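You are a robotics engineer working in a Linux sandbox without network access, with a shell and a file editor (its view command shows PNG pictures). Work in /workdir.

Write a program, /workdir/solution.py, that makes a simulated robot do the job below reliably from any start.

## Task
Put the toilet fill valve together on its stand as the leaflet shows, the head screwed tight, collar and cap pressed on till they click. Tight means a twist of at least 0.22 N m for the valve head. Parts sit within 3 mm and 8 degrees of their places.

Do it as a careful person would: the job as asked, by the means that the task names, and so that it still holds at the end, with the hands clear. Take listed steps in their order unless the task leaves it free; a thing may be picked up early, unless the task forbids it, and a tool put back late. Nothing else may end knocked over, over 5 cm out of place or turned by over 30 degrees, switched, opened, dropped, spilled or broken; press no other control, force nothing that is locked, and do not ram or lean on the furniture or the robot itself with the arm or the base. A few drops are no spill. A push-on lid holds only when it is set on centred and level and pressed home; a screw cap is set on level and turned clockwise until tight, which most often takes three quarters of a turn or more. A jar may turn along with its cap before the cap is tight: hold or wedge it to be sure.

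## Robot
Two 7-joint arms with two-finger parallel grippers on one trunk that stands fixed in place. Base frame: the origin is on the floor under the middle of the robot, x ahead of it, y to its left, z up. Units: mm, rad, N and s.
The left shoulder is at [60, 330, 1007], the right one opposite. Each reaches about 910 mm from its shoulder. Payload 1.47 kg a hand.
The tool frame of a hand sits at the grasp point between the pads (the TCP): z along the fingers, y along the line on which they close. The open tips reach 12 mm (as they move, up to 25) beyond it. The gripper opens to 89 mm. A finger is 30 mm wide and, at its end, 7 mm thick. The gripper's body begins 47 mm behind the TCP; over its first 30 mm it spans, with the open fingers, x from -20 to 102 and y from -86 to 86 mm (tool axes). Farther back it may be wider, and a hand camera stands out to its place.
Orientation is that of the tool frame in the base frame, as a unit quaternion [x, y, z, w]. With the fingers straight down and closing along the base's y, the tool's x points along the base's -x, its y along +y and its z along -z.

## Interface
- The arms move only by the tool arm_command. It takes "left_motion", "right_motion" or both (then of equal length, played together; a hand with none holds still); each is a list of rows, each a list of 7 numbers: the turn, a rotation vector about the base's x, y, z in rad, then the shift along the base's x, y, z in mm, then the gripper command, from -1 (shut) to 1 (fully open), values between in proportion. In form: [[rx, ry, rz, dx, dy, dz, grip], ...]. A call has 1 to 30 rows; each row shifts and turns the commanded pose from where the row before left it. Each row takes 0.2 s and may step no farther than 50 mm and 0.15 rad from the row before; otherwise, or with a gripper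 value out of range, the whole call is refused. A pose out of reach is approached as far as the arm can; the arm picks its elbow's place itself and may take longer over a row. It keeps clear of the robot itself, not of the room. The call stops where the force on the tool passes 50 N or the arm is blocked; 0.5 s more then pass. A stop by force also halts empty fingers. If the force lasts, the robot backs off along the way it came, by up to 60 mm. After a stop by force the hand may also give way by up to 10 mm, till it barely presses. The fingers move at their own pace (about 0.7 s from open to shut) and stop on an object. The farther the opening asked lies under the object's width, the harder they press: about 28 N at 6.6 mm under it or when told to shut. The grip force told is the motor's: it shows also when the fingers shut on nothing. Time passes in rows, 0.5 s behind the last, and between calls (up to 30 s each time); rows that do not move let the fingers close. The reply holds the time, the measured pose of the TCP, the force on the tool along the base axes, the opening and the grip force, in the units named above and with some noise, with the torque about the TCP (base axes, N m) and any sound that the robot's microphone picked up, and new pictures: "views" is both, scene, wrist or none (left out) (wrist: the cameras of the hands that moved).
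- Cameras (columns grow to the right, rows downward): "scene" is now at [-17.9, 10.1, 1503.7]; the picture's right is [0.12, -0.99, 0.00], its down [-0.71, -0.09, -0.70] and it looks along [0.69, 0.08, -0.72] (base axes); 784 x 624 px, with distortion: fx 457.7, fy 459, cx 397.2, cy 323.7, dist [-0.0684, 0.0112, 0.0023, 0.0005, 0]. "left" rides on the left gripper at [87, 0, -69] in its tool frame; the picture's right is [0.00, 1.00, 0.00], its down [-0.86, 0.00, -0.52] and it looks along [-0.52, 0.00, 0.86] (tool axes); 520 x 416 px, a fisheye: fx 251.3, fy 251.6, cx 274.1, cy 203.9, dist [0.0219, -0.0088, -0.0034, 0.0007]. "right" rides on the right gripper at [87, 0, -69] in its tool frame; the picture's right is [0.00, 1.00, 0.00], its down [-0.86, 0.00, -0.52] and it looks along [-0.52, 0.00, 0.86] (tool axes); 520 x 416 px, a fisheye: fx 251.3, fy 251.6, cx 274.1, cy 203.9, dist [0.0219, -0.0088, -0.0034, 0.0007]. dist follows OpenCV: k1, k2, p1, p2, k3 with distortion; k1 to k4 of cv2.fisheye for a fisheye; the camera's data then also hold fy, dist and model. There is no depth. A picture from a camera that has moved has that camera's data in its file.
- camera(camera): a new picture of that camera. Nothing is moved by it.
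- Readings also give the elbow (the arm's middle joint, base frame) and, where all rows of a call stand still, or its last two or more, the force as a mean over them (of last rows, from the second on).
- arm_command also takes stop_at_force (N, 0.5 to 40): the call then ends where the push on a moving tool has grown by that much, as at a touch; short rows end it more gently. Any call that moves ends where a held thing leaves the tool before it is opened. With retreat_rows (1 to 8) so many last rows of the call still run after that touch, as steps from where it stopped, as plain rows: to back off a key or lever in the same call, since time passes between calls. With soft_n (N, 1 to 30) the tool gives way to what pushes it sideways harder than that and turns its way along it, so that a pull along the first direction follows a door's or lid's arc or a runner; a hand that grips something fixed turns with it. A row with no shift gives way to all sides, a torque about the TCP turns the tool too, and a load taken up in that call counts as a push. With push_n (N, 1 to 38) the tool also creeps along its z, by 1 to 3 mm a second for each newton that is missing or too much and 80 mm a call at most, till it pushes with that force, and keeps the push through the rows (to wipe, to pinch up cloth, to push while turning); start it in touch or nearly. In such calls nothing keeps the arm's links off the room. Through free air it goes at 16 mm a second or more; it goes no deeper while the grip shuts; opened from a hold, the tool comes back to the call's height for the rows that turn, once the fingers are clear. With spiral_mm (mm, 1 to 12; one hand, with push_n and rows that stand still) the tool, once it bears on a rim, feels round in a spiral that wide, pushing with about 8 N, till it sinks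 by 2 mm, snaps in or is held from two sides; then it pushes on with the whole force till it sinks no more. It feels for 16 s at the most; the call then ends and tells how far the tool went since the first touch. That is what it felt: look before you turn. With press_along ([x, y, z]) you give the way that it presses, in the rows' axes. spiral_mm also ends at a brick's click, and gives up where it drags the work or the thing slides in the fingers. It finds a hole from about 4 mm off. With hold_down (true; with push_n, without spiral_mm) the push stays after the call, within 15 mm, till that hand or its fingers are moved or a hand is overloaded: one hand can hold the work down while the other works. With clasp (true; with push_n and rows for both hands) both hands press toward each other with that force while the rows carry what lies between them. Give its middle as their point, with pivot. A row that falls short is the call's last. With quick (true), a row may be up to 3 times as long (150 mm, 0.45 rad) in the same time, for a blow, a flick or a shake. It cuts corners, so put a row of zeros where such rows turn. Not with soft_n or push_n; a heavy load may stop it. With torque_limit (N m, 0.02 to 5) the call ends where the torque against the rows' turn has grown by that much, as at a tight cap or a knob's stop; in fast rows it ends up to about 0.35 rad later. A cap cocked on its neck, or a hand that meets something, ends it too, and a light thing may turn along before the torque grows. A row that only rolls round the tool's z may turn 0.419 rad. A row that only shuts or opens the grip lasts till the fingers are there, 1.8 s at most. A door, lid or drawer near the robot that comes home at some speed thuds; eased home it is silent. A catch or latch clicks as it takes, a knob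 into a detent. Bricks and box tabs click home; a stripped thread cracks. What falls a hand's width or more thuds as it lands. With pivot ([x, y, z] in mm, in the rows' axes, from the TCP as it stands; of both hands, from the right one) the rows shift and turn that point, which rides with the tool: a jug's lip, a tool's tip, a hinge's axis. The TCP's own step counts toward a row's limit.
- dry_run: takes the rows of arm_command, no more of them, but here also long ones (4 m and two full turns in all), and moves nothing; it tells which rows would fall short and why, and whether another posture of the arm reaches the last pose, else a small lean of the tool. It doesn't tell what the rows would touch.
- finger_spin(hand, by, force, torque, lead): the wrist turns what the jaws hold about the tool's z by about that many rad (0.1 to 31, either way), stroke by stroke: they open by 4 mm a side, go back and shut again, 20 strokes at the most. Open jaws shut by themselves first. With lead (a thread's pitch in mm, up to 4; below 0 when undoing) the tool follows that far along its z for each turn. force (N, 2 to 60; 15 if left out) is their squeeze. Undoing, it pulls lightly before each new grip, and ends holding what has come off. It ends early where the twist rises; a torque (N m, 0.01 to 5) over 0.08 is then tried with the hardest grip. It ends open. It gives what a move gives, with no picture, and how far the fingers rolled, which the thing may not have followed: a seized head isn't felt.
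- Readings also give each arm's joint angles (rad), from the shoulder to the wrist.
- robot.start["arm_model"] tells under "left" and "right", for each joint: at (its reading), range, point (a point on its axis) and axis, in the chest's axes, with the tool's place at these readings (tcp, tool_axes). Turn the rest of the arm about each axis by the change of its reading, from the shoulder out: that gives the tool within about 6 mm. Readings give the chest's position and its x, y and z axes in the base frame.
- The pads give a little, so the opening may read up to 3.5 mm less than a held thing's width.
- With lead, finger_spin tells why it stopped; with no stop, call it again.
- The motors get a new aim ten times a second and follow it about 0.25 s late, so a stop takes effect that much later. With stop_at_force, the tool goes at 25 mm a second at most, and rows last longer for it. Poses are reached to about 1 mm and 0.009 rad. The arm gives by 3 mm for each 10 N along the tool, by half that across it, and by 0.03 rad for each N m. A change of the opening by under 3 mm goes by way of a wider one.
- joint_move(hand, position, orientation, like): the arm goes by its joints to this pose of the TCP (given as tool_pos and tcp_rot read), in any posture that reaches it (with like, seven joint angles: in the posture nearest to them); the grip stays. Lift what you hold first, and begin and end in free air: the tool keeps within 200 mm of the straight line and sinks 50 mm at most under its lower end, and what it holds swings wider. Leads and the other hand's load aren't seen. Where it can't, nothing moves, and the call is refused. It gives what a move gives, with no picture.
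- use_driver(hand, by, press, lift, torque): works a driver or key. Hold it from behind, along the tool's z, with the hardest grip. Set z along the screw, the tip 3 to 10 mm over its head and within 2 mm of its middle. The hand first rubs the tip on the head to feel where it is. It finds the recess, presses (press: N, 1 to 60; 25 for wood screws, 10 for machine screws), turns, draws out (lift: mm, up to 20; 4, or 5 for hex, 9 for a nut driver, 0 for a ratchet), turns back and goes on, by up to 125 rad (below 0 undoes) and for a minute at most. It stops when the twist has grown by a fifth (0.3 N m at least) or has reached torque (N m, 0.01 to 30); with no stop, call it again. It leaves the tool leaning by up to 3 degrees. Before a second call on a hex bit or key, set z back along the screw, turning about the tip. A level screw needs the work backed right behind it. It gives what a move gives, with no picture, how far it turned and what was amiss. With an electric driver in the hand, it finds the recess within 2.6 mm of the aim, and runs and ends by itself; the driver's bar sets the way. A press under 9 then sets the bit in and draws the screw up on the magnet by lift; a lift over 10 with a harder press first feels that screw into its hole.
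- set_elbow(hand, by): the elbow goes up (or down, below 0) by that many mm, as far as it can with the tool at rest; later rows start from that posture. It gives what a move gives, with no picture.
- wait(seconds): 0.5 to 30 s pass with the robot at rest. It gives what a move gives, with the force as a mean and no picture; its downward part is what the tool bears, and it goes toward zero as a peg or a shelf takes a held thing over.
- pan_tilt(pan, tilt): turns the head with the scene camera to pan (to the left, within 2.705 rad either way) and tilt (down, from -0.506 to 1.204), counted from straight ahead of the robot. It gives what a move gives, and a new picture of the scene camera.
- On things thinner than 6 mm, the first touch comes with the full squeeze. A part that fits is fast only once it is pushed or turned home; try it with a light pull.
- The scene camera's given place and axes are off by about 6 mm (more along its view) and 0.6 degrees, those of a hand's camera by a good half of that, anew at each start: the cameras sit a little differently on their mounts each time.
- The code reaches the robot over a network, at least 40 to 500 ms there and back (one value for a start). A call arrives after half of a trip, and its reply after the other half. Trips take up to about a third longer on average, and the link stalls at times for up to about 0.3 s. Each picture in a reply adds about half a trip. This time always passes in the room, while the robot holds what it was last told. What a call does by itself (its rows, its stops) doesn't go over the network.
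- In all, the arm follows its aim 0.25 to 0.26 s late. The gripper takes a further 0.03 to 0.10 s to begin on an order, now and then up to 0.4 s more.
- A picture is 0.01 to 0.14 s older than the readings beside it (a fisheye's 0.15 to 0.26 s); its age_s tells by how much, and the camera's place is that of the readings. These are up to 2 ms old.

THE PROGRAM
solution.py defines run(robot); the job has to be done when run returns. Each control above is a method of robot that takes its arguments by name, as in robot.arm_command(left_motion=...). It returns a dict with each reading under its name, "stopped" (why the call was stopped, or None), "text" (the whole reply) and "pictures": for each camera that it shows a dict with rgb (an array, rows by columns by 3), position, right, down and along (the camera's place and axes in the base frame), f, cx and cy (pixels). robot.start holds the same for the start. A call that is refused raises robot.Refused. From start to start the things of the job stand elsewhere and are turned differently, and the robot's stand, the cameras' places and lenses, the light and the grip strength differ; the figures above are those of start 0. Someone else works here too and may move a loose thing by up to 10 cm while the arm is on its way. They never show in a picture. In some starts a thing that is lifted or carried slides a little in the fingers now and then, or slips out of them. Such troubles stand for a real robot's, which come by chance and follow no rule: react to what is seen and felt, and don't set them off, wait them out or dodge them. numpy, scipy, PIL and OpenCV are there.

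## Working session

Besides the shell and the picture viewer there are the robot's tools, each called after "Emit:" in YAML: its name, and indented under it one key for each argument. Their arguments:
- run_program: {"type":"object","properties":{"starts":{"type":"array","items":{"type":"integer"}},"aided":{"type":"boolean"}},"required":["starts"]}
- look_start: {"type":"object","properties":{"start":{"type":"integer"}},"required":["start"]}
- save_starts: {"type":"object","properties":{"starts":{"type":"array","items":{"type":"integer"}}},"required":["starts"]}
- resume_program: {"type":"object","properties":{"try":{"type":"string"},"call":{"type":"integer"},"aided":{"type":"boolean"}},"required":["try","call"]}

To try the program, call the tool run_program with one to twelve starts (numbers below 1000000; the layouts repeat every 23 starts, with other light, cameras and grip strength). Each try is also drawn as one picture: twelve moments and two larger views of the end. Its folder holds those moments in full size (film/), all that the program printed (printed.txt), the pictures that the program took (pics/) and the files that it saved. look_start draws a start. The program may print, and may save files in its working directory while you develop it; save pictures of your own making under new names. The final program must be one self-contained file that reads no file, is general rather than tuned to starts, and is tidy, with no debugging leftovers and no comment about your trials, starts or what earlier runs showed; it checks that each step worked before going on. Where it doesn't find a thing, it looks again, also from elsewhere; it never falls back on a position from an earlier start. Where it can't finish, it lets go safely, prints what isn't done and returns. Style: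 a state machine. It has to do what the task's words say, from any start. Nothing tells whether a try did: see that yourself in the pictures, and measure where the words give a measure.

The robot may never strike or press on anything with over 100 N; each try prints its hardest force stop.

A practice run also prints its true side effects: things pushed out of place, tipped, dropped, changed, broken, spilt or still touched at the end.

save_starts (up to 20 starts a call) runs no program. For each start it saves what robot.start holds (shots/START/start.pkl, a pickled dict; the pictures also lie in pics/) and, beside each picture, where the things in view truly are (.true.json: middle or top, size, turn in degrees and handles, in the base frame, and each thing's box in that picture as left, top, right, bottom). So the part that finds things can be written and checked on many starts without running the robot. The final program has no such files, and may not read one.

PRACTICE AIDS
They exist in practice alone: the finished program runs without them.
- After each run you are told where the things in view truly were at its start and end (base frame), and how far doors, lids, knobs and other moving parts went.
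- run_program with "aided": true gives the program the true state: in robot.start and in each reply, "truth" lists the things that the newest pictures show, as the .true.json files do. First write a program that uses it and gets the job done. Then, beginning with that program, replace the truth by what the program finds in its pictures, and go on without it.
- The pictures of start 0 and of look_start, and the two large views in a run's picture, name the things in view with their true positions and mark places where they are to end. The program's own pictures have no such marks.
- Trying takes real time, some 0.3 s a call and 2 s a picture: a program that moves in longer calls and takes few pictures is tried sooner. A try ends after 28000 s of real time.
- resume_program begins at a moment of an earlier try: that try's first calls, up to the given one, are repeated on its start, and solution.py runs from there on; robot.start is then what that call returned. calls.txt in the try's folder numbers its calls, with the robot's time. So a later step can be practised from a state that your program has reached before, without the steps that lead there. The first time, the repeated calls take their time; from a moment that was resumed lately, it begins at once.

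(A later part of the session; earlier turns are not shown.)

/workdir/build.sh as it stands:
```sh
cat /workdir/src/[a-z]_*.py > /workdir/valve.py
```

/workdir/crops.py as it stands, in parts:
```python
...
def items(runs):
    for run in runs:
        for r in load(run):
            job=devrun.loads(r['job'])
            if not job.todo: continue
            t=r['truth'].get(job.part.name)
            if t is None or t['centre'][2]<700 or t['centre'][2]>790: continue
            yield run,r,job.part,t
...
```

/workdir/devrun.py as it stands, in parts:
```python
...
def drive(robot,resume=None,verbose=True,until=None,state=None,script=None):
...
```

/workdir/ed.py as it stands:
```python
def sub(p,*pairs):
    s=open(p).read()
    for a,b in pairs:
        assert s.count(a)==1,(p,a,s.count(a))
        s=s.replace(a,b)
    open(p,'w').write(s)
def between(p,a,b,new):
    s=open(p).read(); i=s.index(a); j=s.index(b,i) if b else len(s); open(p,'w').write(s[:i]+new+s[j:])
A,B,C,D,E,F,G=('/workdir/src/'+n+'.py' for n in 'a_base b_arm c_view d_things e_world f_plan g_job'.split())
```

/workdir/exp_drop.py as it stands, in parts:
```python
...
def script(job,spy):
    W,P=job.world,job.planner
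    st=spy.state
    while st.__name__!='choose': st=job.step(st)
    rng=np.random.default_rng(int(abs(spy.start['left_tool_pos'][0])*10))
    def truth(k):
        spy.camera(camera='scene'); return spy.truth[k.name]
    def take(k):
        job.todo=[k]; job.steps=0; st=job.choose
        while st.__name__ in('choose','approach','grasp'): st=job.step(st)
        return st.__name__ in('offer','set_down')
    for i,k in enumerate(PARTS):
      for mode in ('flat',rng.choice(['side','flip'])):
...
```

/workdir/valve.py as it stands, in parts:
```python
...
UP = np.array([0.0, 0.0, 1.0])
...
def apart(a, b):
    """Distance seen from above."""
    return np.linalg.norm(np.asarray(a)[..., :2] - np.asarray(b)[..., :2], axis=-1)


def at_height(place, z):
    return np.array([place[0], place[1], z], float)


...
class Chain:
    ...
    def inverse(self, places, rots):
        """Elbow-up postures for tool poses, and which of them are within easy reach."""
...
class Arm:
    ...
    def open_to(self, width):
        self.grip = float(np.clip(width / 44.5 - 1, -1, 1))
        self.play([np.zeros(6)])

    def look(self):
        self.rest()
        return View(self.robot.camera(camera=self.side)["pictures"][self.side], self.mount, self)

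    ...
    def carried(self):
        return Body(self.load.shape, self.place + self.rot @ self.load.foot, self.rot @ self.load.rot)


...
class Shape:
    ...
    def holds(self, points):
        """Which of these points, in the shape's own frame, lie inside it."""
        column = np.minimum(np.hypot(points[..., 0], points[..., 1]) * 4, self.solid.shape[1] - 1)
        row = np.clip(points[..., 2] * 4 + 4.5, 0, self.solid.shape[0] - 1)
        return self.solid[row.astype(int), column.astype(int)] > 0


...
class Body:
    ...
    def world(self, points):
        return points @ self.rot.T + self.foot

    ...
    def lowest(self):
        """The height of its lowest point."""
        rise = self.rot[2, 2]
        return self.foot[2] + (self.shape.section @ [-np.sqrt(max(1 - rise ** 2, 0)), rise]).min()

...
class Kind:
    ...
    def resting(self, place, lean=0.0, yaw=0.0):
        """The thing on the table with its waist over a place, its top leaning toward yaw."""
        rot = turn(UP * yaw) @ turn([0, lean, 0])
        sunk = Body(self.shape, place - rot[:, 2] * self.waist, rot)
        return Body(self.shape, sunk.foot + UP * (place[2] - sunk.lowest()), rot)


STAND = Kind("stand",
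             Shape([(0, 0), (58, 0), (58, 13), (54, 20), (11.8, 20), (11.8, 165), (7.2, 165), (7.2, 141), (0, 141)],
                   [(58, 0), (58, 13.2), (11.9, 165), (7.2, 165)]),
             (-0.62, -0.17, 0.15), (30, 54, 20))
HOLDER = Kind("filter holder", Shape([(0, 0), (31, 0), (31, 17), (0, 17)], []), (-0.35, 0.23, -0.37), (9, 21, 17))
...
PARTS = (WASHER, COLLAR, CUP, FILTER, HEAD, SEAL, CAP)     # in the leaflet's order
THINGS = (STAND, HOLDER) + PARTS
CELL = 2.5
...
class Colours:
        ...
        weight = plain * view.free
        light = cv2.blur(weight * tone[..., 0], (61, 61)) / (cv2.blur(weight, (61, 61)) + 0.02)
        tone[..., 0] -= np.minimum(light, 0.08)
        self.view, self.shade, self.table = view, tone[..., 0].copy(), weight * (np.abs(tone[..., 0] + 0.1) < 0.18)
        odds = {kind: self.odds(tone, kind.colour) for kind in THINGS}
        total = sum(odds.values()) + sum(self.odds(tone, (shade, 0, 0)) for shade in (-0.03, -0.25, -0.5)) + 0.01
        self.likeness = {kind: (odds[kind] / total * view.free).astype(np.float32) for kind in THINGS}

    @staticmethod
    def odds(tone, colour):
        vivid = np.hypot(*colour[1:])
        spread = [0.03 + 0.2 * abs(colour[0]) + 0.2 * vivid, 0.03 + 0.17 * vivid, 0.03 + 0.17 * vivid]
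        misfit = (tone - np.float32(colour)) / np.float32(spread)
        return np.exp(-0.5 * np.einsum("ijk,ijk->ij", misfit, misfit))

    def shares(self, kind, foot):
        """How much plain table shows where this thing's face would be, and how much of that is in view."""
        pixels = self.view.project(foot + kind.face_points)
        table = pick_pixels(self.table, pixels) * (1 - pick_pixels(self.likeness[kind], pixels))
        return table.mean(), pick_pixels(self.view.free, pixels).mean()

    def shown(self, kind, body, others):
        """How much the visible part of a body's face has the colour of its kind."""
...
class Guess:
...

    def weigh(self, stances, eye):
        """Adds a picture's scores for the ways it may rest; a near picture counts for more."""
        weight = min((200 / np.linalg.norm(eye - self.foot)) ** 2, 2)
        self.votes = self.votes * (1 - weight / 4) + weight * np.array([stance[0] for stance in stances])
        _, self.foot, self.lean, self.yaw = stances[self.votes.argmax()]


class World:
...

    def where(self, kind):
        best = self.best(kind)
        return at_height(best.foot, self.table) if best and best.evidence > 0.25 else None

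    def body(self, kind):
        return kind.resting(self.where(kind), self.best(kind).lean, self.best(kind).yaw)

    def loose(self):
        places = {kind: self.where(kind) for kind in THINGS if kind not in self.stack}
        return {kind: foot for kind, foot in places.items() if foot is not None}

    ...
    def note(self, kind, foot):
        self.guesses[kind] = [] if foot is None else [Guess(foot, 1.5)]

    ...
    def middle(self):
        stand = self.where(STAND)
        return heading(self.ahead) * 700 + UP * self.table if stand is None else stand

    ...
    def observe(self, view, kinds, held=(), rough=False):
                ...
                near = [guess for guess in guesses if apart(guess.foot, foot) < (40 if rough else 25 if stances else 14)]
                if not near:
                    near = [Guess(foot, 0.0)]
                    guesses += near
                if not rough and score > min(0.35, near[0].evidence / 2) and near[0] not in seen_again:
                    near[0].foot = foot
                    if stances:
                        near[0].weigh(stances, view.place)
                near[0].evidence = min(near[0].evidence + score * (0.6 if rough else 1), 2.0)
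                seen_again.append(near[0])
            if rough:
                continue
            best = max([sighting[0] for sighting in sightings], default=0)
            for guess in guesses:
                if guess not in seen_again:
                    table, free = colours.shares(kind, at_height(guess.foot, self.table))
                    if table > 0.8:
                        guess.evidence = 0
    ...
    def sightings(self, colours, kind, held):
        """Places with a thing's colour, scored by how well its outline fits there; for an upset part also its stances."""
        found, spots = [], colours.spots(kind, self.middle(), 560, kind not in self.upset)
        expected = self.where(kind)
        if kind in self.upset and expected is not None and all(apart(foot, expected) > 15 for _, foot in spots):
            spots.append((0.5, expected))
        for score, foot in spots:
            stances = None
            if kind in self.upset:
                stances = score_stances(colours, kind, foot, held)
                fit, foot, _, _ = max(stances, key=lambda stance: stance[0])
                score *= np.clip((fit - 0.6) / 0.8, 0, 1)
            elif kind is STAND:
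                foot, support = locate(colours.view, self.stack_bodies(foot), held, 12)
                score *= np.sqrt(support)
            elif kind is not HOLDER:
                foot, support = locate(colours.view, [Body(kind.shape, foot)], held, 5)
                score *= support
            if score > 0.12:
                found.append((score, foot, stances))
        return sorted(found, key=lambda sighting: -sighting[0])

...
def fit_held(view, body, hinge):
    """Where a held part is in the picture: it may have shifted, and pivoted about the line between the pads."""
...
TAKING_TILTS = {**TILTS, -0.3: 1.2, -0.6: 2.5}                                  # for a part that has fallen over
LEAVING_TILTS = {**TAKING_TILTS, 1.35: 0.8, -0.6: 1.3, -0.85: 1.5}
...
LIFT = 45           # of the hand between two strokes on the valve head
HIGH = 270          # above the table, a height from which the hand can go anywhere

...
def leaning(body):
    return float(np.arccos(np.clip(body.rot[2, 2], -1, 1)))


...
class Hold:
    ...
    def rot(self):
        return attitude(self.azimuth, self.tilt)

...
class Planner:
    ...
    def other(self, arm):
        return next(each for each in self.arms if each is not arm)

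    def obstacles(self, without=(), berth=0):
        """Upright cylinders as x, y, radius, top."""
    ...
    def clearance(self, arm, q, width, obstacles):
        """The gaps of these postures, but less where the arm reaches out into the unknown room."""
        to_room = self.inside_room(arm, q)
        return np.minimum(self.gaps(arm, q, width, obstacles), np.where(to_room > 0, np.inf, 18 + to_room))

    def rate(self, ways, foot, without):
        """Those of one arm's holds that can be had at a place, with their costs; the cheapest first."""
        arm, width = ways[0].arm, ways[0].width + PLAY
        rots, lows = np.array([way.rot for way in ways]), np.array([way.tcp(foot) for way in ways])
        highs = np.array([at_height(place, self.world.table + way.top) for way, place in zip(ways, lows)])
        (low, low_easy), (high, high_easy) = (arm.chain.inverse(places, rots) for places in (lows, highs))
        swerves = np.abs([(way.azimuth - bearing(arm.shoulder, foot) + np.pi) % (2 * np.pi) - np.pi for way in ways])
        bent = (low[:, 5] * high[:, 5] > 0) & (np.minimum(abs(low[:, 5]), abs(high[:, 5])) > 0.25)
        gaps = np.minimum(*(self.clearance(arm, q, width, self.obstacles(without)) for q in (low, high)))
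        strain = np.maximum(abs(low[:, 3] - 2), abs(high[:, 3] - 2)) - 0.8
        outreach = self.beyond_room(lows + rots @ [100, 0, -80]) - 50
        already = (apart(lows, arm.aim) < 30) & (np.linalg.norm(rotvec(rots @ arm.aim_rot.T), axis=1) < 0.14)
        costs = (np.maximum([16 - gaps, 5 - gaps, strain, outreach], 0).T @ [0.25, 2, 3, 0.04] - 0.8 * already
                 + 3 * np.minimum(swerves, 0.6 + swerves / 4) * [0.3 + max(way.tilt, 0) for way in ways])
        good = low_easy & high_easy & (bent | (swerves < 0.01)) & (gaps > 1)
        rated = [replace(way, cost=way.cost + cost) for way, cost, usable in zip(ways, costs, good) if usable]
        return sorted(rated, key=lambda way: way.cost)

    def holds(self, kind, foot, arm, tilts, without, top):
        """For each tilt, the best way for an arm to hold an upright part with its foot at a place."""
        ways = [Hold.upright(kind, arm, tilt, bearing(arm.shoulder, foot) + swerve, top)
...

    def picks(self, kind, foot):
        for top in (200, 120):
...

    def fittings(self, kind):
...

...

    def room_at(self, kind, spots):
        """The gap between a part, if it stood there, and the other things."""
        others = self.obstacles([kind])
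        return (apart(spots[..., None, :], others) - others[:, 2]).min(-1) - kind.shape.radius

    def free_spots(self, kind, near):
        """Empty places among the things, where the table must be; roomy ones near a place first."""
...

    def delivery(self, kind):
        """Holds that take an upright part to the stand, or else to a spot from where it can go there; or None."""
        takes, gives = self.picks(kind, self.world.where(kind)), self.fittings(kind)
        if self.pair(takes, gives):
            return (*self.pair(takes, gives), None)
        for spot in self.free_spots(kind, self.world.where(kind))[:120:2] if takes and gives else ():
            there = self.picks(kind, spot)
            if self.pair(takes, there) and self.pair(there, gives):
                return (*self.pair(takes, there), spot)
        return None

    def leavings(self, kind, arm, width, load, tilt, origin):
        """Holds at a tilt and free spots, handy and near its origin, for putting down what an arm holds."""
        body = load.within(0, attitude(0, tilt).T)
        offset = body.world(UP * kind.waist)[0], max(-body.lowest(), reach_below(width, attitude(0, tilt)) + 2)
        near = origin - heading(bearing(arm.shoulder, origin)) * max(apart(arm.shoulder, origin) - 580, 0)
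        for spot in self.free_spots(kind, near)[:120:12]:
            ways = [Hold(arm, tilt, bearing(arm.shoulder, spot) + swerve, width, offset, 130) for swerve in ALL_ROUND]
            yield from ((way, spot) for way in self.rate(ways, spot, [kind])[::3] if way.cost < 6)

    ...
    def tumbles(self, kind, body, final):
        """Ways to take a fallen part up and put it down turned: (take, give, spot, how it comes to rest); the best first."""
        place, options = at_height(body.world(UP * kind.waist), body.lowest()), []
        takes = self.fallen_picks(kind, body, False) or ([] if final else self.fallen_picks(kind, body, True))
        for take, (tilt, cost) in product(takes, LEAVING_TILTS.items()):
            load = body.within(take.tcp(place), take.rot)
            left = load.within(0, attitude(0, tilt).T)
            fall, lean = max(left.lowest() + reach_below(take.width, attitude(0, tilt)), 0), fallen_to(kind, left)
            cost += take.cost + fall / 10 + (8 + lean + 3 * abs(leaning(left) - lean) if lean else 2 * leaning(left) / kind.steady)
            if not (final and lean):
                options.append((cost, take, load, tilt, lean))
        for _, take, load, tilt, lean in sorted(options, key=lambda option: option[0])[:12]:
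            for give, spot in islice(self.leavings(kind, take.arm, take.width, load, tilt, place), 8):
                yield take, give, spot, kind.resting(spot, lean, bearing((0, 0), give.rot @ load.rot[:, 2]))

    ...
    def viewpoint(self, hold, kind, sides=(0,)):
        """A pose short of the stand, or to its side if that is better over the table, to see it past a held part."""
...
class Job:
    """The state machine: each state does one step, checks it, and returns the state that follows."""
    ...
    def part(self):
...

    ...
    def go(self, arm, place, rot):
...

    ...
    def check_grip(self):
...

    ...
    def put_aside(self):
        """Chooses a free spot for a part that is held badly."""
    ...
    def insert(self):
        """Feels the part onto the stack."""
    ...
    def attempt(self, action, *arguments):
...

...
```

```bash
cd /workdir; export OMP_NUM_THREADS=1; cp -r src src_v3; python3 - <<'E'
from ed import *
sub(D,("THINGS = (STAND, HOLDER) + PARTS","THINGS = (STAND, *PARTS, HOLDER)"))
sub(E,("""    def where(self, kind):
        best = self.best(kind)
        return at_height(best.foot, self.table) if best and best.evidence > 0.25 else None

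    def body(self, kind):
        return kind.resting(self.where(kind), self.best(kind).lean, self.best(kind).yaw)

    def loose(self):
        places = {kind: self.where(kind) for kind in THINGS if kind not in self.stack}
""","""    def where(self, kind, evidence=0.4):
        best = self.best(kind)
        return at_height(best.foot, self.table) if best and best.evidence > evidence else None

    def body(self, kind):
        return kind.resting(self.where(kind), self.best(kind).lean, self.best(kind).yaw)

    def loose(self):
        places = {kind: self.where(kind, 0.25) for kind in THINGS if kind not in self.stack}
"""),
("""        stand = self.where(STAND)
        return heading""","""        stand = self.where(STAND, 0.25)
        return heading"""),
("""                near[0].evidence = min(near[0].evidence + score * (0.6 if rough else 1), 2.0)
""","""                near[0].confirm(score * (0.6 if rough else 1))
"""),
("""    def weigh(self, stances, eye):""","""    def confirm(self, score):
        \"\"\"Adds a sighting; weak ones, however many, never make a thing certain.\"\"\"
        self.evidence = max(self.evidence, min(self.evidence + score, max(score, 6 * score ** 2), 2.0))

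    def weigh(self, stances, eye):"""),
("""            elif kind is not HOLDER:
""","""            elif kind is HOLDER:
                score *= all(apart(foot, place) > other.shape.radius + 20 for other, place in self.loose().items() if other is not kind)
            else:
"""))
sub(F,("""        (low, low_easy), (high, high_easy) = (arm.chain.inverse(places, rots) for places in (lows, highs))
""","""        q, easy = arm.chain.inverse(np.r_[lows, highs], np.r_[rots, rots])
        low, high = np.split(q, 2)
"""),
("""        gaps = np.minimum(*(self.clearance(arm, q, width, self.obstacles(without)) for q in (low, high)))
""","""        gaps = np.minimum(*np.split(self.clearance(arm, q, width, self.obstacles(without)), 2))
"""),
("good = low_easy & high_easy & (bent","good = np.all(np.split(easy, 2), 0) & (bent"),
("""        place, options = at_height(body.world(UP * kind.waist), body.lowest()), []
""","""        if final and leaning(body) - kind.steady > max(TAKING_TILTS) - min(LEAVING_TILTS):
            return
        place, options = at_height(body.world(UP * kind.waist), body.lowest()), []
"""))
between(F,"    @staticmethod\n    def pair","    def room_at",'''    @staticmethod
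    def pair(takes, gives):
        """The cheapest two holds with the same arm and tilt: (cost, take, give)."""
        pairs = [(takes[key].cost + gives[key].cost + 0.5 * key[0].parked, takes[key], gives[key]) for key in takes if key in gives]
        return min(pairs, key=lambda pair: pair[0], default=(np.inf, None, None))

''')
between(F,"    def delivery","    def leavings",'''    def delivery(self, kind):
        """Holds that take an upright part to the stand, or to a spot from where that is easier; or None."""
        takes, gives = self.picks(kind, self.world.where(kind)), self.fittings(kind)
        least, *way = *self.pair(takes, gives), None
        for spot in self.free_spots(kind, self.world.where(kind))[:120:2] if takes and gives else ():
            if least < DETOUR + min(way.cost for way in takes.values()) + min(way.cost for way in gives.values()) + 2:
                break
            there = self.picks(kind, spot)
            cost, take, give = self.pair(takes, there)
            cost += DETOUR + self.pair(there, gives)[0]
            if cost < least:
                least, way = cost, (take, give, spot)
        return way if least < np.inf else None

''')
sub(F,("HIGH = 270 ","DETOUR = 2.0        # the cost of putting a part down on its way\nHIGH = 270 "),
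("if least < DETOUR + min(way.cost for way in takes.values()) + min(way.cost for way in gives.values()) + 2:","if least < DETOUR + 2 + sum(min(hold.cost for hold in holds.values()) for holds in (takes, gives)):"))
E
sh build.sh; time python3 fake.py 1 0 0
```

```text
(0, 100) ok   steps=77 calls=391 elbow=-377   
(1, 101) ok   steps=77 calls=383 elbow=-456   
(2, 102) ok   steps=76 calls=372 elbow=-370   
(3, 103) ok   steps=78 calls=405 elbow=-420   
(4, 104) ok   steps=76 calls=369 elbow=-366   
(5, 105) ok   steps=76 calls=375 elbow=-393   
(6, 106) ok   steps=81 calls=417 elbow=-443   
(7, 107) ok   steps=77 calls=382 elbow=-365   
(8, 108) ok   steps=81 calls=413 elbow=-361   
(9, 109) ok   steps=77 calls=389 elbow=-367   
(10, 110) ok   steps=76 calls=365 elbow=-375   
(11, 111) ok   steps=76 calls=379 elbow=-427   
(12, 112) ok   steps=80 calls=406 elbow=-495   
(13, 113) ok   steps=77 calls=385 elbow=-467   
(14, 114) ok   steps=80 calls=403 elbow=-248   
(15, 115) ok   steps=80 calls=402 elbow=-378   
(16, 116) ok   steps=81 calls=423 elbow=-472   
(17, 117) ok   steps=78 calls=404 elbow=-425   
(18, 118) ok   steps=76 calls=372 elbow=-369   
(19, 119) ok   steps=76 calls=373 elbow=-249   
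(20, 120) ok   steps=77 calls=389 elbow=-438   
(21, 121) ok   steps=76 calls=377 elbow=-481   
(22, 122) ok   steps=77 calls=379 elbow=-358   
real	2m20.499s
user	4m27.025s
sys	0m3.916s
```

```bash
cd /workdir; cat > drill.py <<'E'
"""development drill: each part is let fall once in front of the stand; the job has to get it back upright into the hand"""
import sys; sys.path.insert(0,'/workdir')
import devrun,valve
from valve import *
def install(order,tilted=False):
    fell=set(); real=Job.offer; init=Job.__init__
    def init2(s,r): init(s,r); s.todo=[PARTS[i] for i in order]
    Job.__init__=init2
    def nxt(s):
        s.todo.pop(0); s.steps=s.searches=0
        return s.choose if s.todo else s.finish
    def offer(s):
        arm=s.arm
        if s.part not in fell:
            fell.add(s.part); s.go(arm,*s.planner.viewpoint(s.give,s.part,(0,0.5,-0.5,1,-1)))
            print('DRILL drop',s.part.name,arm.place,'stand',s.world.where(STAND))
            arm.open_to(arm.width+8); arm.open_to(0); s.check_grip()
        s.go(arm,*s.planner.viewpoint(s.give,s.part,(0,0.5,-0.5,1,-1))); view=arm.look(); s.check_grip()
        body,support=valve.fit_held(view,arm.carried(),arm.rot[:,1])
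        print('DRILL back',s.part.name,'steps',s.steps,'true tilt',s.robot.fresh.get(s.part.name,{}).get('tilt'))
        s.put_aside()(); return nxt(s)
    Job.offer=offer
    fin=Job.finish
    def finish(s):
        if len(s.todo)>1:
            print('DRILL lost',s.part.name,s.robot.truth.get(s.part.name))
            if s.arm.load is not None: s.attempt(lambda: s.put_aside()())
            s.world.note(s.part,None); return nxt(s)
        if s.todo: print('DRILL lost',s.part.name,s.robot.truth.get(s.part.name))
        return fin(s)
    Job.finish=finish
def run(robot):
    rng=np.random.default_rng(int(abs(robot.start['left_tool_pos'][0])*10))
    install(rng.permutation(7)); devrun.drive(robot)
    print(''.join(l for l in open('log.txt') if l.startswith('DRILL') and 'drop' not in l))
E
cat > solution.py <<'E'
import sys; sys.path.insert(0,'/workdir')
from drill import run
E
```

```text
(no output)
```

Emit:
run_program:
  starts: [1,4,5,7,9,13,16,19]
  aided: true

```text
start 1: the program ran to its end; ended at 2820 s after 1051 calls; force stops 0; side effects: none; picture: runs/035_start1/film.png
truly, at the start (base frame, mm): valve stand middle [724.0, -128.0, 822.0], turned 124.0 degrees; cone washer middle [600.0, 75.0, 747.0], turned 0.0 degrees; float cup middle [709.0, 205.0, 765.0], turned 38.0 degrees; inlet filter middle [596.0, 12.0, 755.0], turned -98.0 degrees; valve seal middle [652.0, -313.0, 749.0], turned -4.0 degrees; lock collar middle [599.0, 214.0, 748.0], turned 60.0 degrees; valve head middle [767.0, -282.0, 757.0], turned -157.0 degrees; valve cap middle [570.0, -273.0, 754.0], turned -115.0 degrees; filter holder middle [595.0, -165.0, 748.0], turned -90.0 degrees
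truly, at the end (base frame, mm): valve stand middle [724.0, -128.0, 822.0], turned 124.0 degrees; cone washer middle [648.0, 105.0, 747.0], turned 45.0 degrees; float cup middle [629.0, -14.0, 765.0], turned 14.0 degrees; inlet filter middle [588.0, 31.0, 754.0], turned 109.0 degrees; valve seal middle [750.0, -273.0, 749.0], turned -24.0 degrees; lock collar middle [644.0, -69.0, 760.0], turned 114.0 degrees; valve head middle [649.0, -234.0, 757.0], turned -62.0 degrees; valve cap middle [728.0, 27.0, 754.0], turned -71.0 degrees
{'Setback: the cone washer is not in the fingers as it should ': 1, 'Setback: the inlet filter is not in the fingers as it should': 4, 'Setback: the float cup is not in the fingers as it should be': 1, 'Setback: the valve head is not in the fingers as it should b': 1, 'Setback: the valve seal is not in the fingers as it should b': 1, 'Setback: the lock collar is not in the fingers as it should ': 1, 'Setback: the left arm was stopped: stopped in row 3 (left ha': 12, 'Setback: the valve cap is not in the fingers as it should be': 1, 'The fill valve is put together.': 1}
DRILL back cone washer steps 17 true tilt 1
DRILL back inlet filter steps 39 true tilt 0
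DRILL lost inlet filter {'name': 'inlet filter', 'centre': [588.0, 31.0, 754.0], 'size': [21.0, 21.0, 29.0], 'yaw': 109.0, 'tilt': 180, 'foot_top_z': [740.0, 769.0]}
DRILL back float cup steps 22 true tilt 2
DRILL back valve head steps 15 true tilt 0
DRILL back valve seal steps 11 true tilt 2
DRILL lost lock collar {'name': 'lock collar', 'centre': [644.0, -69.0, 760.0], 'size': [40.0, 40.0, 16.0], 'yaw': 114.0, 'tilt': 90, 'foot_top_z': [736.0, 784.0]}
DRILL back valve cap steps 11 true tilt 1

start 4: the program ran to its end; ended at 2874 s after 1204 calls; force stops 30, the hardest at 70 N; side effects: none; picture: runs/035_start4/film.png
truly, at the start (base frame, mm): valve stand middle [698.0, 82.0, 822.0], turned -90.0 degrees; cone washer middle [524.0, 44.0, 747.0], turned -45.0 degrees; float cup middle [576.0, 141.0, 765.0], turned -40.0 degrees; inlet filter middle [655.0, 196.0, 755.0], turned 130.0 degrees; valve seal middle [710.0, -128.0, 749.0], turned -88.0 degrees; lock collar middle [817.0, 9.0, 748.0], turned 131.0 degrees; valve head middle [702.0, -199.0, 757.0], turned 98.0 degrees; valve cap middle [593.0, -252.0, 754.0], turned 122.0 degrees; filter holder middle [595.0, -65.0, 748.0], turned -90.0 degrees
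truly, at the end (base frame, mm): 
{'Setback: the lock collar is not in the fingers as it should ': 1, 'Setback: the fingers have not shut on the lock collar as the': 16, 'Setback: the right arm was stopped: stopped (right hand): th': 32, 'Setback: the valve head is not in the fingers as it should b': 1, 'Setback: the valve cap is not in the fingers as it should be': 1, 'Setback: the inlet filter is not in the fingers as it should': 1, 'Setback: the inlet filter is out of reach.': 3, 'Setback: the float cup is not in the fingers as it should be': 1, 'Setback: the cone washer is not in the fingers as it should ': 1, 'Setback: the right arm was stopped: stopped in row 23 (right': 9, 'Setback: the right arm was stopped: stopped in row 22 (right': 2, 'Setback: the right arm was stopped: stopped in row 25 (right': 2, 'Setback: the right arm was stopped: stopped in row 24 (right': 1, 'Not done: valve seal.': 1}
DRILL lost lock collar {'name': 'lock collar', 'centre': [709.0, -6.0, 748.0], 'size': [40.0, 40.0, 16.0], 'yaw': 128.0, 'tilt': 0, 'foot_top_z': [740.0, 756.0]}
DRILL back valve head steps 15 true tilt 0
DRILL lost valve cap {'name': 'valve cap', 'centre': [719.0, -466.0, 764.0], 'size': [48.0, 48.0, 28.0], 'yaw': 3.0, 'tilt': 90, 'foot_top_z': [734.0, 794.0]}
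DRILL lost inlet filter {'name': 'inlet filter', 'centre': [688.0, -110.0, 774.0], 'size': [21.0, 21.0, 29.0], 'yaw': -45.0, 'tilt': 180, 'foot_top_z': [760.0, 789.0]}
DRILL back float cup steps 25 true tilt 180
DRILL lost cone washer {'name': 'cone washer', 'centre': [524.0, 44.0, 747.0], 'size': [44.0, 44.0, 14.0], 'yaw': -45.0, 'tilt': 0, 'foot_top_z': [740.0, 754.0]}
DRILL lost valve seal {'name': 'valve seal', 'centre': [696.0, -408.0, 749.0], 'size': [28.0, 28.0, 17.0], 'yaw': -114.0, 'tilt': 0, 'foot_top_z': [740.0, 757.0]}

start 5: the program ran to its end; ended at 1916 s after 957 calls; force stops 0; side effects: fv collar on the floor; picture: runs/035_start5/film.png
truly, at the start (base frame, mm): valve stand middle [662.0, -14.0, 822.0], turned -175.0 degrees; cone washer middle [633.0, 304.0, 747.0], turned 98.0 degrees; float cup middle [658.0, 145.0, 765.0], turned 167.0 degrees; inlet filter middle [754.0, -69.0, 755.0], turned -120.0 degrees; valve seal middle [698.0, -122.0, 749.0], turned 92.0 degrees; lock collar middle [560.0, -14.0, 748.0], turned -95.0 degrees; valve head middle [697.0, -271.0, 757.0], turned 5.0 degrees; valve cap middle [637.0, -189.0, 754.0], turned -151.0 degrees; filter holder middle [595.0, -115.0, 748.0], turned -90.0 degrees
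truly, at the end (base frame, mm): valve stand middle [661.0, -11.0, 822.0], turned -175.0 degrees; cone washer middle [639.0, 270.0, 747.0], turned -29.0 degrees; float cup middle [619.0, 170.0, 765.0], turned -169.0 degrees; inlet filter middle [579.0, 88.0, 755.0], turned -49.0 degrees; valve seal middle [708.0, -67.0, 749.0], turned 163.0 degrees; valve head middle [679.0, -190.0, 757.0], turned 8.0 degrees; valve cap middle [593.0, 271.0, 754.0], turned -5.0 degrees
{'Setback: the valve seal is not in the fingers as it should b': 2, 'Setback: the valve seal is out of reach.': 14, 'Setback: the inlet filter is not in the fingers as it should': 1, 'Setback: the cone washer is not in the fingers as it should ': 1, 'Setback: the lock collar is not in the fingers as it should ': 1, 'Setback: the lock collar is out of reach.': 1, 'Setback: the fingers have not shut on the lock collar as the': 10, 'Setback: the valve cap is not in the fingers as it should be': 1, 'Setback: the valve head is not in the fingers as it should b': 1, 'Setback: the float cup is not in the fingers as it should be': 1, 'The fill valve is put together.': 1}
DRILL lost valve seal {'name': 'valve seal', 'centre': [708.0, -67.0, 749.0], 'size': [28.0, 28.0, 17.0], 'yaw': 163.0, 'tilt': 121, 'foot_top_z': [732.0, 766.0]}
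DRILL back inlet filter steps 20 true tilt 1
DRILL back cone washer steps 15 true tilt 0
DRILL lost lock collar {'name': 'lock collar', 'centre': [602.0, 186.0, 760.0], 'size': [40.0, 40.0, 16.0], 'yaw': -60.0, 'tilt': 90, 'foot_top_z': [739.0, 781.0]}
DRILL back valve cap steps 11 true tilt 0
DRILL back valve head steps 11 true tilt 0
DRILL back float cup steps 13 true tilt 0

start 7: the program ran to its end; ended at 1734 s after 874 calls; force stops 0; side effects: none; picture: runs/035_start7/film.png
truly, at the start (base frame, mm): valve stand middle [704.0, 74.0, 822.0], turned -84.0 degrees; cone washer middle [597.0, 47.0, 747.0], turned 95.0 degrees; float cup middle [638.0, 212.0, 765.0], turned -87.0 degrees; inlet filter middle [669.0, -170.0, 755.0], turned 89.0 degrees; valve seal middle [552.0, 222.0, 749.0], turned 35.0 degrees; lock collar middle [549.0, 117.0, 748.0], turned -108.0 degrees; valve head middle [719.0, -280.0, 757.0], turned -128.0 degrees; valve cap middle [876.0, -90.0, 754.0], turned -175.0 degrees; filter holder middle [595.0, -65.0, 748.0], turned -90.0 degrees
truly, at the end (base frame, mm): valve stand middle [704.0, 75.0, 822.0], turned -84.0 degrees; cone washer middle [569.0, 47.0, 747.0], turned -139.0 degrees; float cup middle [606.0, 170.0, 765.0], turned -95.0 degrees; inlet filter middle [846.0, 106.0, 756.0], turned -145.0 degrees; valve seal middle [669.0, -41.0, 748.0], turned 40.0 degrees; lock collar middle [612.0, 90.0, 748.0], turned -112.0 degrees; valve head middle [727.0, -200.0, 757.0], turned -118.0 degrees; valve cap middle [727.0, -90.0, 754.0], turned 138.0 degrees
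{'Setback: the valve cap is not in the fingers as it should be': 1, 'Setback: the float cup is not in the fingers as it should be': 1, 'Setback: the valve seal is not in the fingers as it should b': 1, 'Setback: the lock collar is not in the fingers as it should ': 1, 'Setback: the fingers have not shut on the lock collar as the': 16, 'Setback: the cone washer is not in the fingers as it should ': 1, 'Setback: the inlet filter is not in the fingers as it should': 1, 'Setback: the valve head is not in the fingers as it should b': 1, 'The fill valve is put together.': 1}
DRILL back valve cap steps 13 true tilt 0
DRILL back float cup steps 11 true tilt 0
DRILL back valve seal steps 19 true tilt 1
DRILL lost lock collar {'name': 'lock collar', 'centre': [611.0, 87.0, 752.0], 'size': [40.0, 40.0, 16.0], 'yaw': -112.0, 'tilt': 14, 'foot_top_z': [739.0, 766.0]}
DRILL back cone washer steps 18 true tilt 0
DRILL lost inlet filter {'name': 'inlet filter', 'centre': [846.0, 106.0, 756.0], 'size': [21.0, 21.0, 29.0], 'yaw': -145.0, 'tilt': 170, 'foot_top_z': [739.0, 773.0]}
DRILL back valve head steps 11 true tilt 5

start 9: the program ran to its end; ended at 2002 s after 1008 calls; force stops 1, the hardest at 76 N; side effects: none; picture: runs/035_start9/film.png
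truly, at the start (base frame, mm): valve stand middle [713.0, 64.0, 822.0], turned -180.0 degrees; cone washer middle [603.0, 94.0, 747.0], turned 19.0 degrees; float cup middle [654.0, 186.0, 765.0], turned -108.0 degrees; inlet filter middle [546.0, -171.0, 755.0], turned -117.0 degrees; valve seal middle [719.0, -169.0, 749.0], turned -162.0 degrees; lock collar middle [573.0, 234.0, 748.0], turned -146.0 degrees; valve head middle [730.0, -58.0, 757.0], turned 28.0 degrees; valve cap middle [632.0, -186.0, 754.0], turned -63.0 degrees; filter holder middle [595.0, -65.0, 748.0], turned -90.0 degrees
truly, at the end (base frame, mm): valve stand middle [714.0, 64.0, 822.0], turned -179.0 degrees; cone washer middle [605.0, 96.0, 747.0], turned -8.0 degrees; float cup middle [626.0, 173.0, 765.0], turned 170.0 degrees; inlet filter middle [586.0, -166.0, 755.0], turned -154.0 degrees; valve seal middle [687.0, -45.0, 749.0], turned 34.0 degrees; lock collar middle [647.0, 115.0, 748.0], turned -172.0 degrees; valve head middle [667.0, -125.0, 757.0], turned 5.0 degrees; valve cap middle [606.0, 15.0, 754.0], turned -91.0 degrees
{'Setback: the float cup is not in the fingers as it should be': 1, 'Setback: the valve cap is not in the fingers as it should be': 2, 'Setback: the cone washer is not in the fingers as it should ': 1, 'Setback: the valve head is not in the fingers as it should b': 1, 'Setback: the inlet filter is not in the fingers as it should': 1, 'Setback: the lock collar is not in the fingers as it should ': 1, 'Setback: the lock collar is out of reach.': 7, 'Setback: the fingers have not shut on the lock collar as the': 8, 'Setback: the valve seal is not in the fingers as it should b': 2, 'The fill valve is put together.': 1}
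DRILL back float cup steps 17 true tilt 180
DRILL back valve cap steps 39 true tilt 0
DRILL back cone washer steps 11 true tilt 4
DRILL back valve head steps 11 true tilt 0
DRILL back inlet filter steps 21 true tilt 0
DRILL lost lock collar {'name': 'lock collar', 'centre': [647.0, 115.0, 748.0], 'size': [40.0, 40.0, 16.0], 'yaw': -172.0, 'tilt': 180, 'foot_top_z': [740.0, 756.0]}
DRILL back valve seal steps 19 true tilt 1
DRILL back valve seal steps 26 true tilt 0

start 13: the program ran to its end; ended at 2392 s after 906 calls; force stops 0; side effects: none; picture: runs/035_start13/film.png
truly, at the start (base frame, mm): valve stand middle [704.0, -84.0, 822.0], turned -84.0 degrees; cone washer middle [677.0, 274.0, 747.0], turned 57.0 degrees; float cup middle [688.0, 164.0, 765.0], turned -81.0 degrees; inlet filter middle [571.0, -103.0, 755.0], turned 81.0 degrees; valve seal middle [566.0, -16.0, 749.0], turned -107.0 degrees; lock collar middle [604.0, 59.0, 748.0], turned 140.0 degrees; valve head middle [658.0, -247.0, 757.0], turned -98.0 degrees; valve cap middle [736.0, -237.0, 754.0], turned 89.0 degrees; filter holder middle [595.0, -165.0, 748.0], turned -90.0 degrees
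truly, at the end (base frame, mm): valve stand middle [704.0, -84.0, 822.0], turned -85.0 degrees; cone washer middle [665.0, -208.0, 747.0], turned 6.0 degrees; float cup middle [667.0, 213.0, 765.0], turned 63.0 degrees; inlet filter middle [587.0, -68.0, 755.0], turned -136.0 degrees; valve seal middle [672.0, -13.0, 749.0], turned -104.0 degrees; lock collar middle [626.0, -7.0, 748.0], turned 136.0 degrees; valve head middle [686.0, 34.0, 757.0], turned -69.0 degrees; valve cap middle [626.0, 93.0, 754.0], turned -2.0 degrees
{'Setback: the valve head is not in the fingers as it should b': 1, 'Setback: the cone washer is not in the fingers as it should ': 1, 'Setback: the lock collar is not in the fingers as it should ': 1, 'Setback: the valve cap is not in the fingers as it should be': 1, 'Setback: the valve seal is not in the fingers as it should b': 1, 'Setback: the valve seal is out of reach.': 16, 'Setback: the inlet filter is not in the fingers as it should': 1, 'Setback: the float cup is not in the fingers as it should be': 1, 'The fill valve is put together.': 1}
DRILL back valve head steps 13 true tilt 0
DRILL back cone washer steps 22 true tilt 0
DRILL back lock collar steps 14 true tilt 0
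DRILL back valve cap steps 25 true tilt 0
DRILL lost valve seal {'name': 'valve seal', 'centre': [666.0, -22.0, 749.0], 'size': [28.0, 28.0, 17.0], 'yaw': -76.0, 'tilt': 121, 'foot_top_z': [731.0, 767.0]}
DRILL back inlet filter steps 25 true tilt 1
DRILL back float cup steps 25 true tilt 180

start 16: the program ran to its end; ended at 2958 s after 1063 calls; force stops 0; side effects: fv washer on the floor; picture: runs/035_start16/film.png
truly, at the start (base frame, mm): valve stand middle [701.0, -31.0, 822.0], turned -83.0 degrees; cone washer middle [817.0, -87.0, 747.0], turned 23.0 degrees; float cup middle [601.0, 95.0, 765.0], turned 90.0 degrees; inlet filter middle [561.0, -94.0, 755.0], turned -25.0 degrees; valve seal middle [685.0, 107.0, 749.0], turned -67.0 degrees; lock collar middle [671.0, 186.0, 748.0], turned -153.0 degrees; valve head middle [682.0, -185.0, 757.0], turned -89.0 degrees; valve cap middle [783.0, -329.0, 754.0], turned -113.0 degrees; filter holder middle [595.0, -165.0, 748.0], turned -90.0 degrees
truly, at the end (base frame, mm): valve stand middle [701.0, -31.0, 822.0], turned -83.0 degrees; cone washer middle [319.0, -511.0, 7.0], turned -179.0 degrees; float cup middle [760.0, -309.0, 765.0], turned -96.0 degrees; inlet filter middle [550.0, -76.0, 749.0], turned -76.0 degrees; valve seal middle [612.0, 130.0, 749.0], turned 36.0 degrees; lock collar middle [615.0, -120.0, 748.0], turned 93.0 degrees; valve head middle [723.0, -212.0, 757.0], turned 114.0 degrees; valve cap middle [601.0, 11.0, 754.0], turned 159.0 degrees
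/workdir/valve.py:413: RuntimeWarning: invalid value encountered in divide
  waves = np.abs(np.fft.rfft(shades)) / shades.sum()
{'Setback: the valve head is not in the fingers as it should b': 1, 'Setback: the inlet filter is not in the fingers as it should': 1, 'Setback: the valve cap is not in the fingers as it should be': 1, 'Setback: the lock collar is not in the fingers as it should ': 1, 'Setback: the left arm was stopped: stopped in row 2 (left ha': 2, 'Setback: the left arm was stopped: stopped in row 3 (left ha': 10, 'Setback: the cone washer is not in the fingers as it should ': 1, 'Setback: the float cup is not in the fingers as it should be': 1, 'Setback: the valve seal is not in the fingers as it should b': 1, 'The fill valve is put together.': 1}
DRILL back valve head steps 17 true tilt 0
DRILL back inlet filter steps 19 true tilt 0
DRILL back valve cap steps 19 true tilt 0
DRILL lost lock collar {'name': 'lock collar', 'centre': [656.0, -131.0, 760.0], 'size': [40.0, 40.0, 16.0], 'yaw': -72.0, 'tilt': 90, 'foot_top_z': [733.0, 787.0]}
DRILL lost cone washer {'name': 'cone washer', 'centre': [319.0, -511.0, 7.0], 'size': [44.0, 44.0, 14.0], 'yaw': -179.0, 'tilt': 0, 'foot_top_z': [0.0, 14.0]}
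DRILL back float cup steps 26 true tilt 180
DRILL back valve seal steps 19 true tilt 0

start 19: the program ran to its end; ended at 2135 s after 1007 calls; force stops 0; side effects: none; picture: runs/035_start19/film.png
truly, at the start (base frame, mm): valve stand middle [570.0, -443.0, 822.0], turned -137.0 degrees; cone washer middle [649.0, -324.0, 747.0], turned 120.0 degrees; float cup middle [743.0, -241.0, 765.0], turned 59.0 degrees; inlet filter middle [292.0, -554.0, 755.0], turned 107.0 degrees; valve seal middle [527.0, -303.0, 749.0], turned 33.0 degrees; lock collar middle [678.0, -146.0, 748.0], turned -99.0 degrees; valve head middle [436.0, -535.0, 757.0], turned -177.0 degrees; valve cap middle [443.0, -665.0, 754.0], turned -125.0 degrees; filter holder middle [410.0, -431.0, 748.0], turned -135.0 degrees
truly, at the end (base frame, mm): valve stand middle [577.0, -444.0, 822.0], turned -138.0 degrees; cone washer middle [551.0, -290.0, 747.0], turned 4.0 degrees; float cup middle [612.0, -227.0, 765.0], turned 107.0 degrees; inlet filter middle [582.0, -346.0, 749.0], turned -138.0 degrees; valve seal middle [490.0, -351.0, 749.0], turned 74.0 degrees; lock collar middle [390.0, -610.0, 748.0], turned -145.0 degrees; valve head middle [471.0, -552.0, 757.0], turned 35.0 degrees; valve cap middle [354.0, -552.0, 754.0], turned 170.0 degrees
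{'Setback: the float cup is not in the fingers as it should be': 1, 'Setback: the inlet filter is not in the fingers as it should': 1, 'Setback: the valve seal is not in the fingers as it should b': 1, 'Setback: the valve head is not in the fingers as it should b': 1, 'Setback: the lock collar is not in the fingers as it should ': 1, 'Setback: the fingers have not shut on the lock collar as the': 16, 'Setback: the valve cap is not in the fingers as it should be': 1, 'Setback: the cone washer is not in the fingers as it should ': 1, 'The fill valve is put together.': 1}
DRILL back float cup steps 24 true tilt 0
DRILL back inlet filter steps 24 true tilt 0
DRILL back valve seal steps 16 true tilt 1
DRILL back valve head steps 22 true tilt 0
DRILL lost lock collar {'name': 'lock collar', 'centre': [390.0, -610.0, 748.0], 'size': [40.0, 40.0, 16.0], 'yaw': -145.0, 'tilt': 0, 'foot_top_z': [740.0, 756.0]}
DRILL back valve cap steps 11 true tilt 0
DRILL back cone washer steps 18 true tilt 0
```

```bash
cd /workdir; grep -n "STOP" runs/035_start9/log.txt | grep -v "changed\|left the tool" | cut -c1-260; grep -n "STOP" runs/035_start4/log.txt | grep -v "changed\|left the tool" | cut -c1-260 | head -8; grep -h "DRILL drop" -A40 runs/035_*/log.txt | grep "DRILL drop\|truth. moved" | cut -c1-150 | head -5; cat runs/035_start9/calls.txt | head -3
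```

```text
1274:    #938 1847 r a d=[  0.3   1.2 -48.6] r=0.00 p=[711.6, -71.1, 768.1] F=[-1.2, 0.2, -0.4] Tz=0.09 w=27.2 STOP stopped in row 2 (right hand): the force on the tool passed its limit  
603:    #431 682 r j d=[0 0 0] r=0.00 p=[755.3, -397.7, 928.9] F=[0.4, 2.9, 0.5] Tz=0.03 w=88.9 STOP stopped (right hand): the arm was blocked; the commanded pose is now t [-0.101, 0.675, 0.007, 1.258, -0.005, 0.995, 1.073]
611:    #434 687 r j d=[0 0 0] r=0.00 p=[740.7, -403.6, 968.7] F=[0.0, 1.3, 0.9] Tz=-0.02 w=88.9 STOP stopped (right hand): the force on the tool passed its limit at 61 N ( [-0.056, 0.754, -0.019, 0.976, -0.112, 1.335, 1.286]
619:    #437 691 r j d=[0 0 0] r=0.00 p=[740.0, -401.8, 976.0] F=[0.6, 1.5, 0.0] Tz=-0.01 w=88.9 STOP stopped (right hand): the force on the tool passed its limit at 56 N ( [-0.058, 0.773, -0.023, 0.918, -0.091, 1.386, 1.307]
626:    #439 694 r j d=[0 0 0] r=0.00 p=[738.3, -405.3, 976.3] F=[-0.5, 1.7, 1.2] Tz=-0.02 w=88.9 STOP stopped (right hand): the force on the tool passed its limit at 62 N ( [-0.033, 0.785, -0.049, 0.897, -0.115, 1.408, 1.333]
633:    #441 697 r j d=[0 0 0] r=0.00 p=[738.3, -403.1, 972.3] F=[0.3, 0.5, 0.1] Tz=-0.02 w=88.9 STOP stopped (right hand): the force on the tool passed its limit at 56 N ( [-0.044, 0.784, -0.044, 0.909, -0.093, 1.398, 1.335]
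640:    #443 700 r j d=[0 0 0] r=0.00 p=[737.3, -404.0, 972.8] F=[1.3, 1.2, 0.5] Tz=-0.02 w=88.9 STOP stopped (right hand): the force on the tool passed its limit at 59 N ( [-0.037, 0.791, -0.052, 0.897, -0.098, 1.41, 1.339]
647:    #445 703 r j d=[0 0 0] r=0.00 p=[736.5, -407.9, 975.1] F=[1.0, 0.8, 2.1] Tz=0.0 w=88.9 STOP stopped (right hand): the force on the tool passed its limit at 70 N ( [-0.014, 0.778, -0.075, 0.916, -0.124, 1.398, 1.347]
654:    #447 706 r j d=[0 0 0] r=0.00 p=[736.7, -404.0, 970.6] F=[-0.4, 1.7, -0.9] Tz=-0.04 w=88.9 STOP stopped (right hand): the force on the tool passed its limit at 68 N ( [-0.028, 0.78, -0.068, 0.92, -0.089, 1.398, 1.333]
DRILL drop cone washer [665.5 -35.7 948.8] stand [ 723.67 -127.99  738.73]
      [truth] moved cone washer [600.0, 75.0, 747.0] -> [653.0, -64.0, 747.0] tilt 180
DRILL drop inlet filter [664.3 -34.  970.6] stand [ 723.28 -127.39  738.73]
      [truth] moved inlet filter [598.0, 9.0, 755.0] -> [669.0, -50.0, 749.0] tilt 79
DRILL drop float cup [666.7 -39.9 967.1] stand [ 723.29 -130.68  738.73]
1 5.5 s joint_move
2 9.4 s joint_move
3 9.5 s camera
```

```bash
cd /workdir; cat > fallstat.py <<'E'
import sys,re,glob,numpy as np
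for f in sorted(glob.glob('runs/%s*/log.txt'%sys.argv[1])):
    L=open(f).read().split('\n')
    for i,l in enumerate(L):
        m=re.match(r'DRILL drop (.*) \[(.*)\] stand \[(.*)\]',l)
        if not m: continue
        p=np.array(m[2].split(),float); st=np.array(m[3].split(),float); r=None
        for x in L[i:]:
            mm=re.match(r'.*moved '+m[1]+r' \[.*\] -> \[(.*)\] tilt (\d+)',x)
            if mm: r=np.array(mm[1].split(','),float),int(mm[2]); break
            if x.startswith('DRILL') and x!=l: break
        print(f[9:16],f"{m[1]:13s} from {p.round()}", 'unseen' if r is None else f"to {r[0]} tilt {r[1]:3d} went {np.linalg.norm(r[0][:2]-p[:2]):.0f} from stand {np.linalg.norm(r[0][:2]-st[:2]):.0f}")
E
python3 fallstat.py 035 | sort -k2,3
```

```text
start1/ cone washer   from [666. -36. 949.] to [653. -64. 747.] tilt 180 went 31 from stand 95
start13 cone washer   from [641.   4. 950.] to [640. -45. 754.] tilt 154 went 49 from stand 76
start16 cone washer   from [ 679. -147.  948.] to [ 319. -511.    7.] tilt   0 went 512 from stand 613
start19 cone washer   from [ 526. -358.  948.] to [ 559. -316.  747.] tilt 180 went 54 from stand 133
start4/ cone washer   from [678. -28. 949.] unseen
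start5/ cone washer   from [641.  85. 950.] to [649.  80. 747.] tilt   0 went 10 from stand 98
start7/ cone washer   from [687. -28. 950.] to [614.  34. 747.] tilt 180 went 95 from stand 99
start9/ cone washer   from [612. 106. 951.] to [622. 101. 747.] tilt   0 went 11 from stand 98
start1/ float cup     from [667. -40. 967.] to [667. -52. 765.] tilt   0 went 12 from stand 97
start13 float cup     from [644.   4. 967.] to [570.  91. 765.] tilt   0 went 114 from stand 221
start16 float cup     from [636.  54. 967.] to [590. -62. 765.] tilt 180 went 125 from stand 115
start19 float cup     from [ 518. -355.  965.] to [ 517. -372.  765.] tilt   0 went 17 from stand 89
start4/ float cup     from [649. -65. 967.] to [643. -40. 765.] tilt   0 went 26 from stand 123
start5/ float cup     from [638.  92. 966.] to [674. 136. 765.] tilt   0 went 57 from stand 146
start7/ float cup     from [605. 105. 967.] to [607. 124. 765.] tilt   0 went 19 from stand 109
start9/ float cup     from [614.  96. 967.] to [666. 178. 768.] tilt  90 went 97 from stand 123
start1/ inlet filter  from [664. -34. 971.] to [669. -50. 749.] tilt  79 went 17 from stand 95
start13 inlet filter  from [643.   7. 969.] to [763. -11. 749.] tilt  79 went 122 from stand 93
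start16 inlet filter  from [ 671. -129.  970.] to [ 694. -127.  749.] tilt  79 went 23 from stand 97
start19 inlet filter  from [ 484. -462.  971.] to [ 557. -319.  749.] tilt  79 went 161 from stand 125
start4/ inlet filter  from [653. -64. 973.] to [ 688. -110.  774.] tilt 180 went 58 from stand 50
start5/ inlet filter  from [ 644. -109.  975.] to [549. -78. 749.] tilt  79 went 100 from stand 128
start7/ inlet filter  from [685. -29. 971.] to [846. 106. 756.] tilt 170 went 210 from stand 145
start9/ inlet filter  from [647. -25. 970.] to [546.  18. 749.] tilt  79 went 109 from stand 173
start1/ lock collar   from [633. -74. 950.] to [644. -69. 760.] tilt  90 went 12 from stand 98
start13 lock collar   from [642.   7. 952.] to [651.   3. 748.] tilt   0 went 10 from stand 101
start16 lock collar   from [624. -46. 950.] to [615. -61. 748.] tilt   0 went 17 from stand 91
start4/ lock collar   from [681. -21. 950.] to [709.  -6. 748.] tilt   0 went 32 from stand 90
start5/ lock collar   from [639.  88. 951.] to [648.  81. 748.] tilt   0 went 11 from stand 96
start7/ lock collar   from [603. 103. 950.] to [611.  87. 752.] tilt  14 went 17 from stand 95
start9/ lock collar   from [636. 141. 952.] to [647. 115. 748.] tilt 180 went 28 from stand 83
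start1/ valve cap     from [710. -25. 977.] to [720. -31. 754.] tilt   0 went 12 from stand 98
start13 valve cap     from [ 676. -175.  980.] to [ 674. -168.  761.] tilt  19 went 7 from stand 90
start16 valve cap     from [ 668. -130.  974.] to [ 669. -116.  754.] tilt 180 went 14 from stand 91
start19 valve cap     from [ 478. -462.  978.] to [ 469. -381.  754.] tilt   0 went 81 from stand 126
start4/ valve cap     from [ 656. -187.  976.] to [ 719. -466.  764.] tilt  90 went 286 from stand 349
start5/ valve cap     from [644.  88. 978.] to [648. 108. 754.] tilt   0 went 20 from stand 119
start7/ valve cap     from [688. -30. 976.] to [732. -23. 754.] tilt   0 went 45 from stand 101
start9/ valve cap     from [626.  17. 981.] to [638.  30. 761.] tilt  20 went 18 from stand 82
start1/ valve head    from [ 686. -221.  958.] to [ 692. -218.  763.] tilt  87 went 6 from stand 95
start13 valve head    from [ 666. -182.  955.] to [ 678. -181.  757.] tilt   0 went 12 from stand 101
start16 valve head    from [ 674. -130.  959.] to [ 715. -135.  763.] tilt  87 went 41 from stand 105
start19 valve head    from [ 478. -461.  957.] to [ 455. -627.  763.] tilt  87 went 167 from stand 222
start4/ valve head    from [658. -62. 959.] to [649. -59. 757.] tilt   0 went 10 from stand 107
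start5/ valve head    from [ 638. -103.  956.] to [ 640. -106.  757.] tilt   0 went 4 from stand 107
start7/ valve head    from [686. -28. 957.] to [699. -22. 759.] tilt   5 went 14 from stand 99
start9/ valve head    from [654. -21. 958.] to [673. -30. 757.] tilt   0 went 21 from stand 101
start1/ valve seal    from [ 685. -221.  979.] to [ 691. -217.  749.] tilt   0 went 8 from stand 95
start13 valve seal    from [641.   7. 978.] to [666. -22. 749.] tilt 121 went 39 from stand 72
start16 valve seal    from [679.  73. 975.] to [690.  75. 749.] tilt 121 went 11 from stand 107
start19 valve seal    from [ 524. -356.  976.] to [ 522. -321.  749.] tilt 121 went 35 from stand 137
start5/ valve seal    from [ 640. -111.  982.] to [615. -82. 749.] tilt 121 went 39 from stand 83
start7/ valve seal    from [605. 102. 978.] to [628.  86. 749.] tilt 121 went 28 from stand 79
start9/ valve seal    from [630.  15. 983.] to [ 761. -169.  749.] tilt 121 went 226 from stand 239
```

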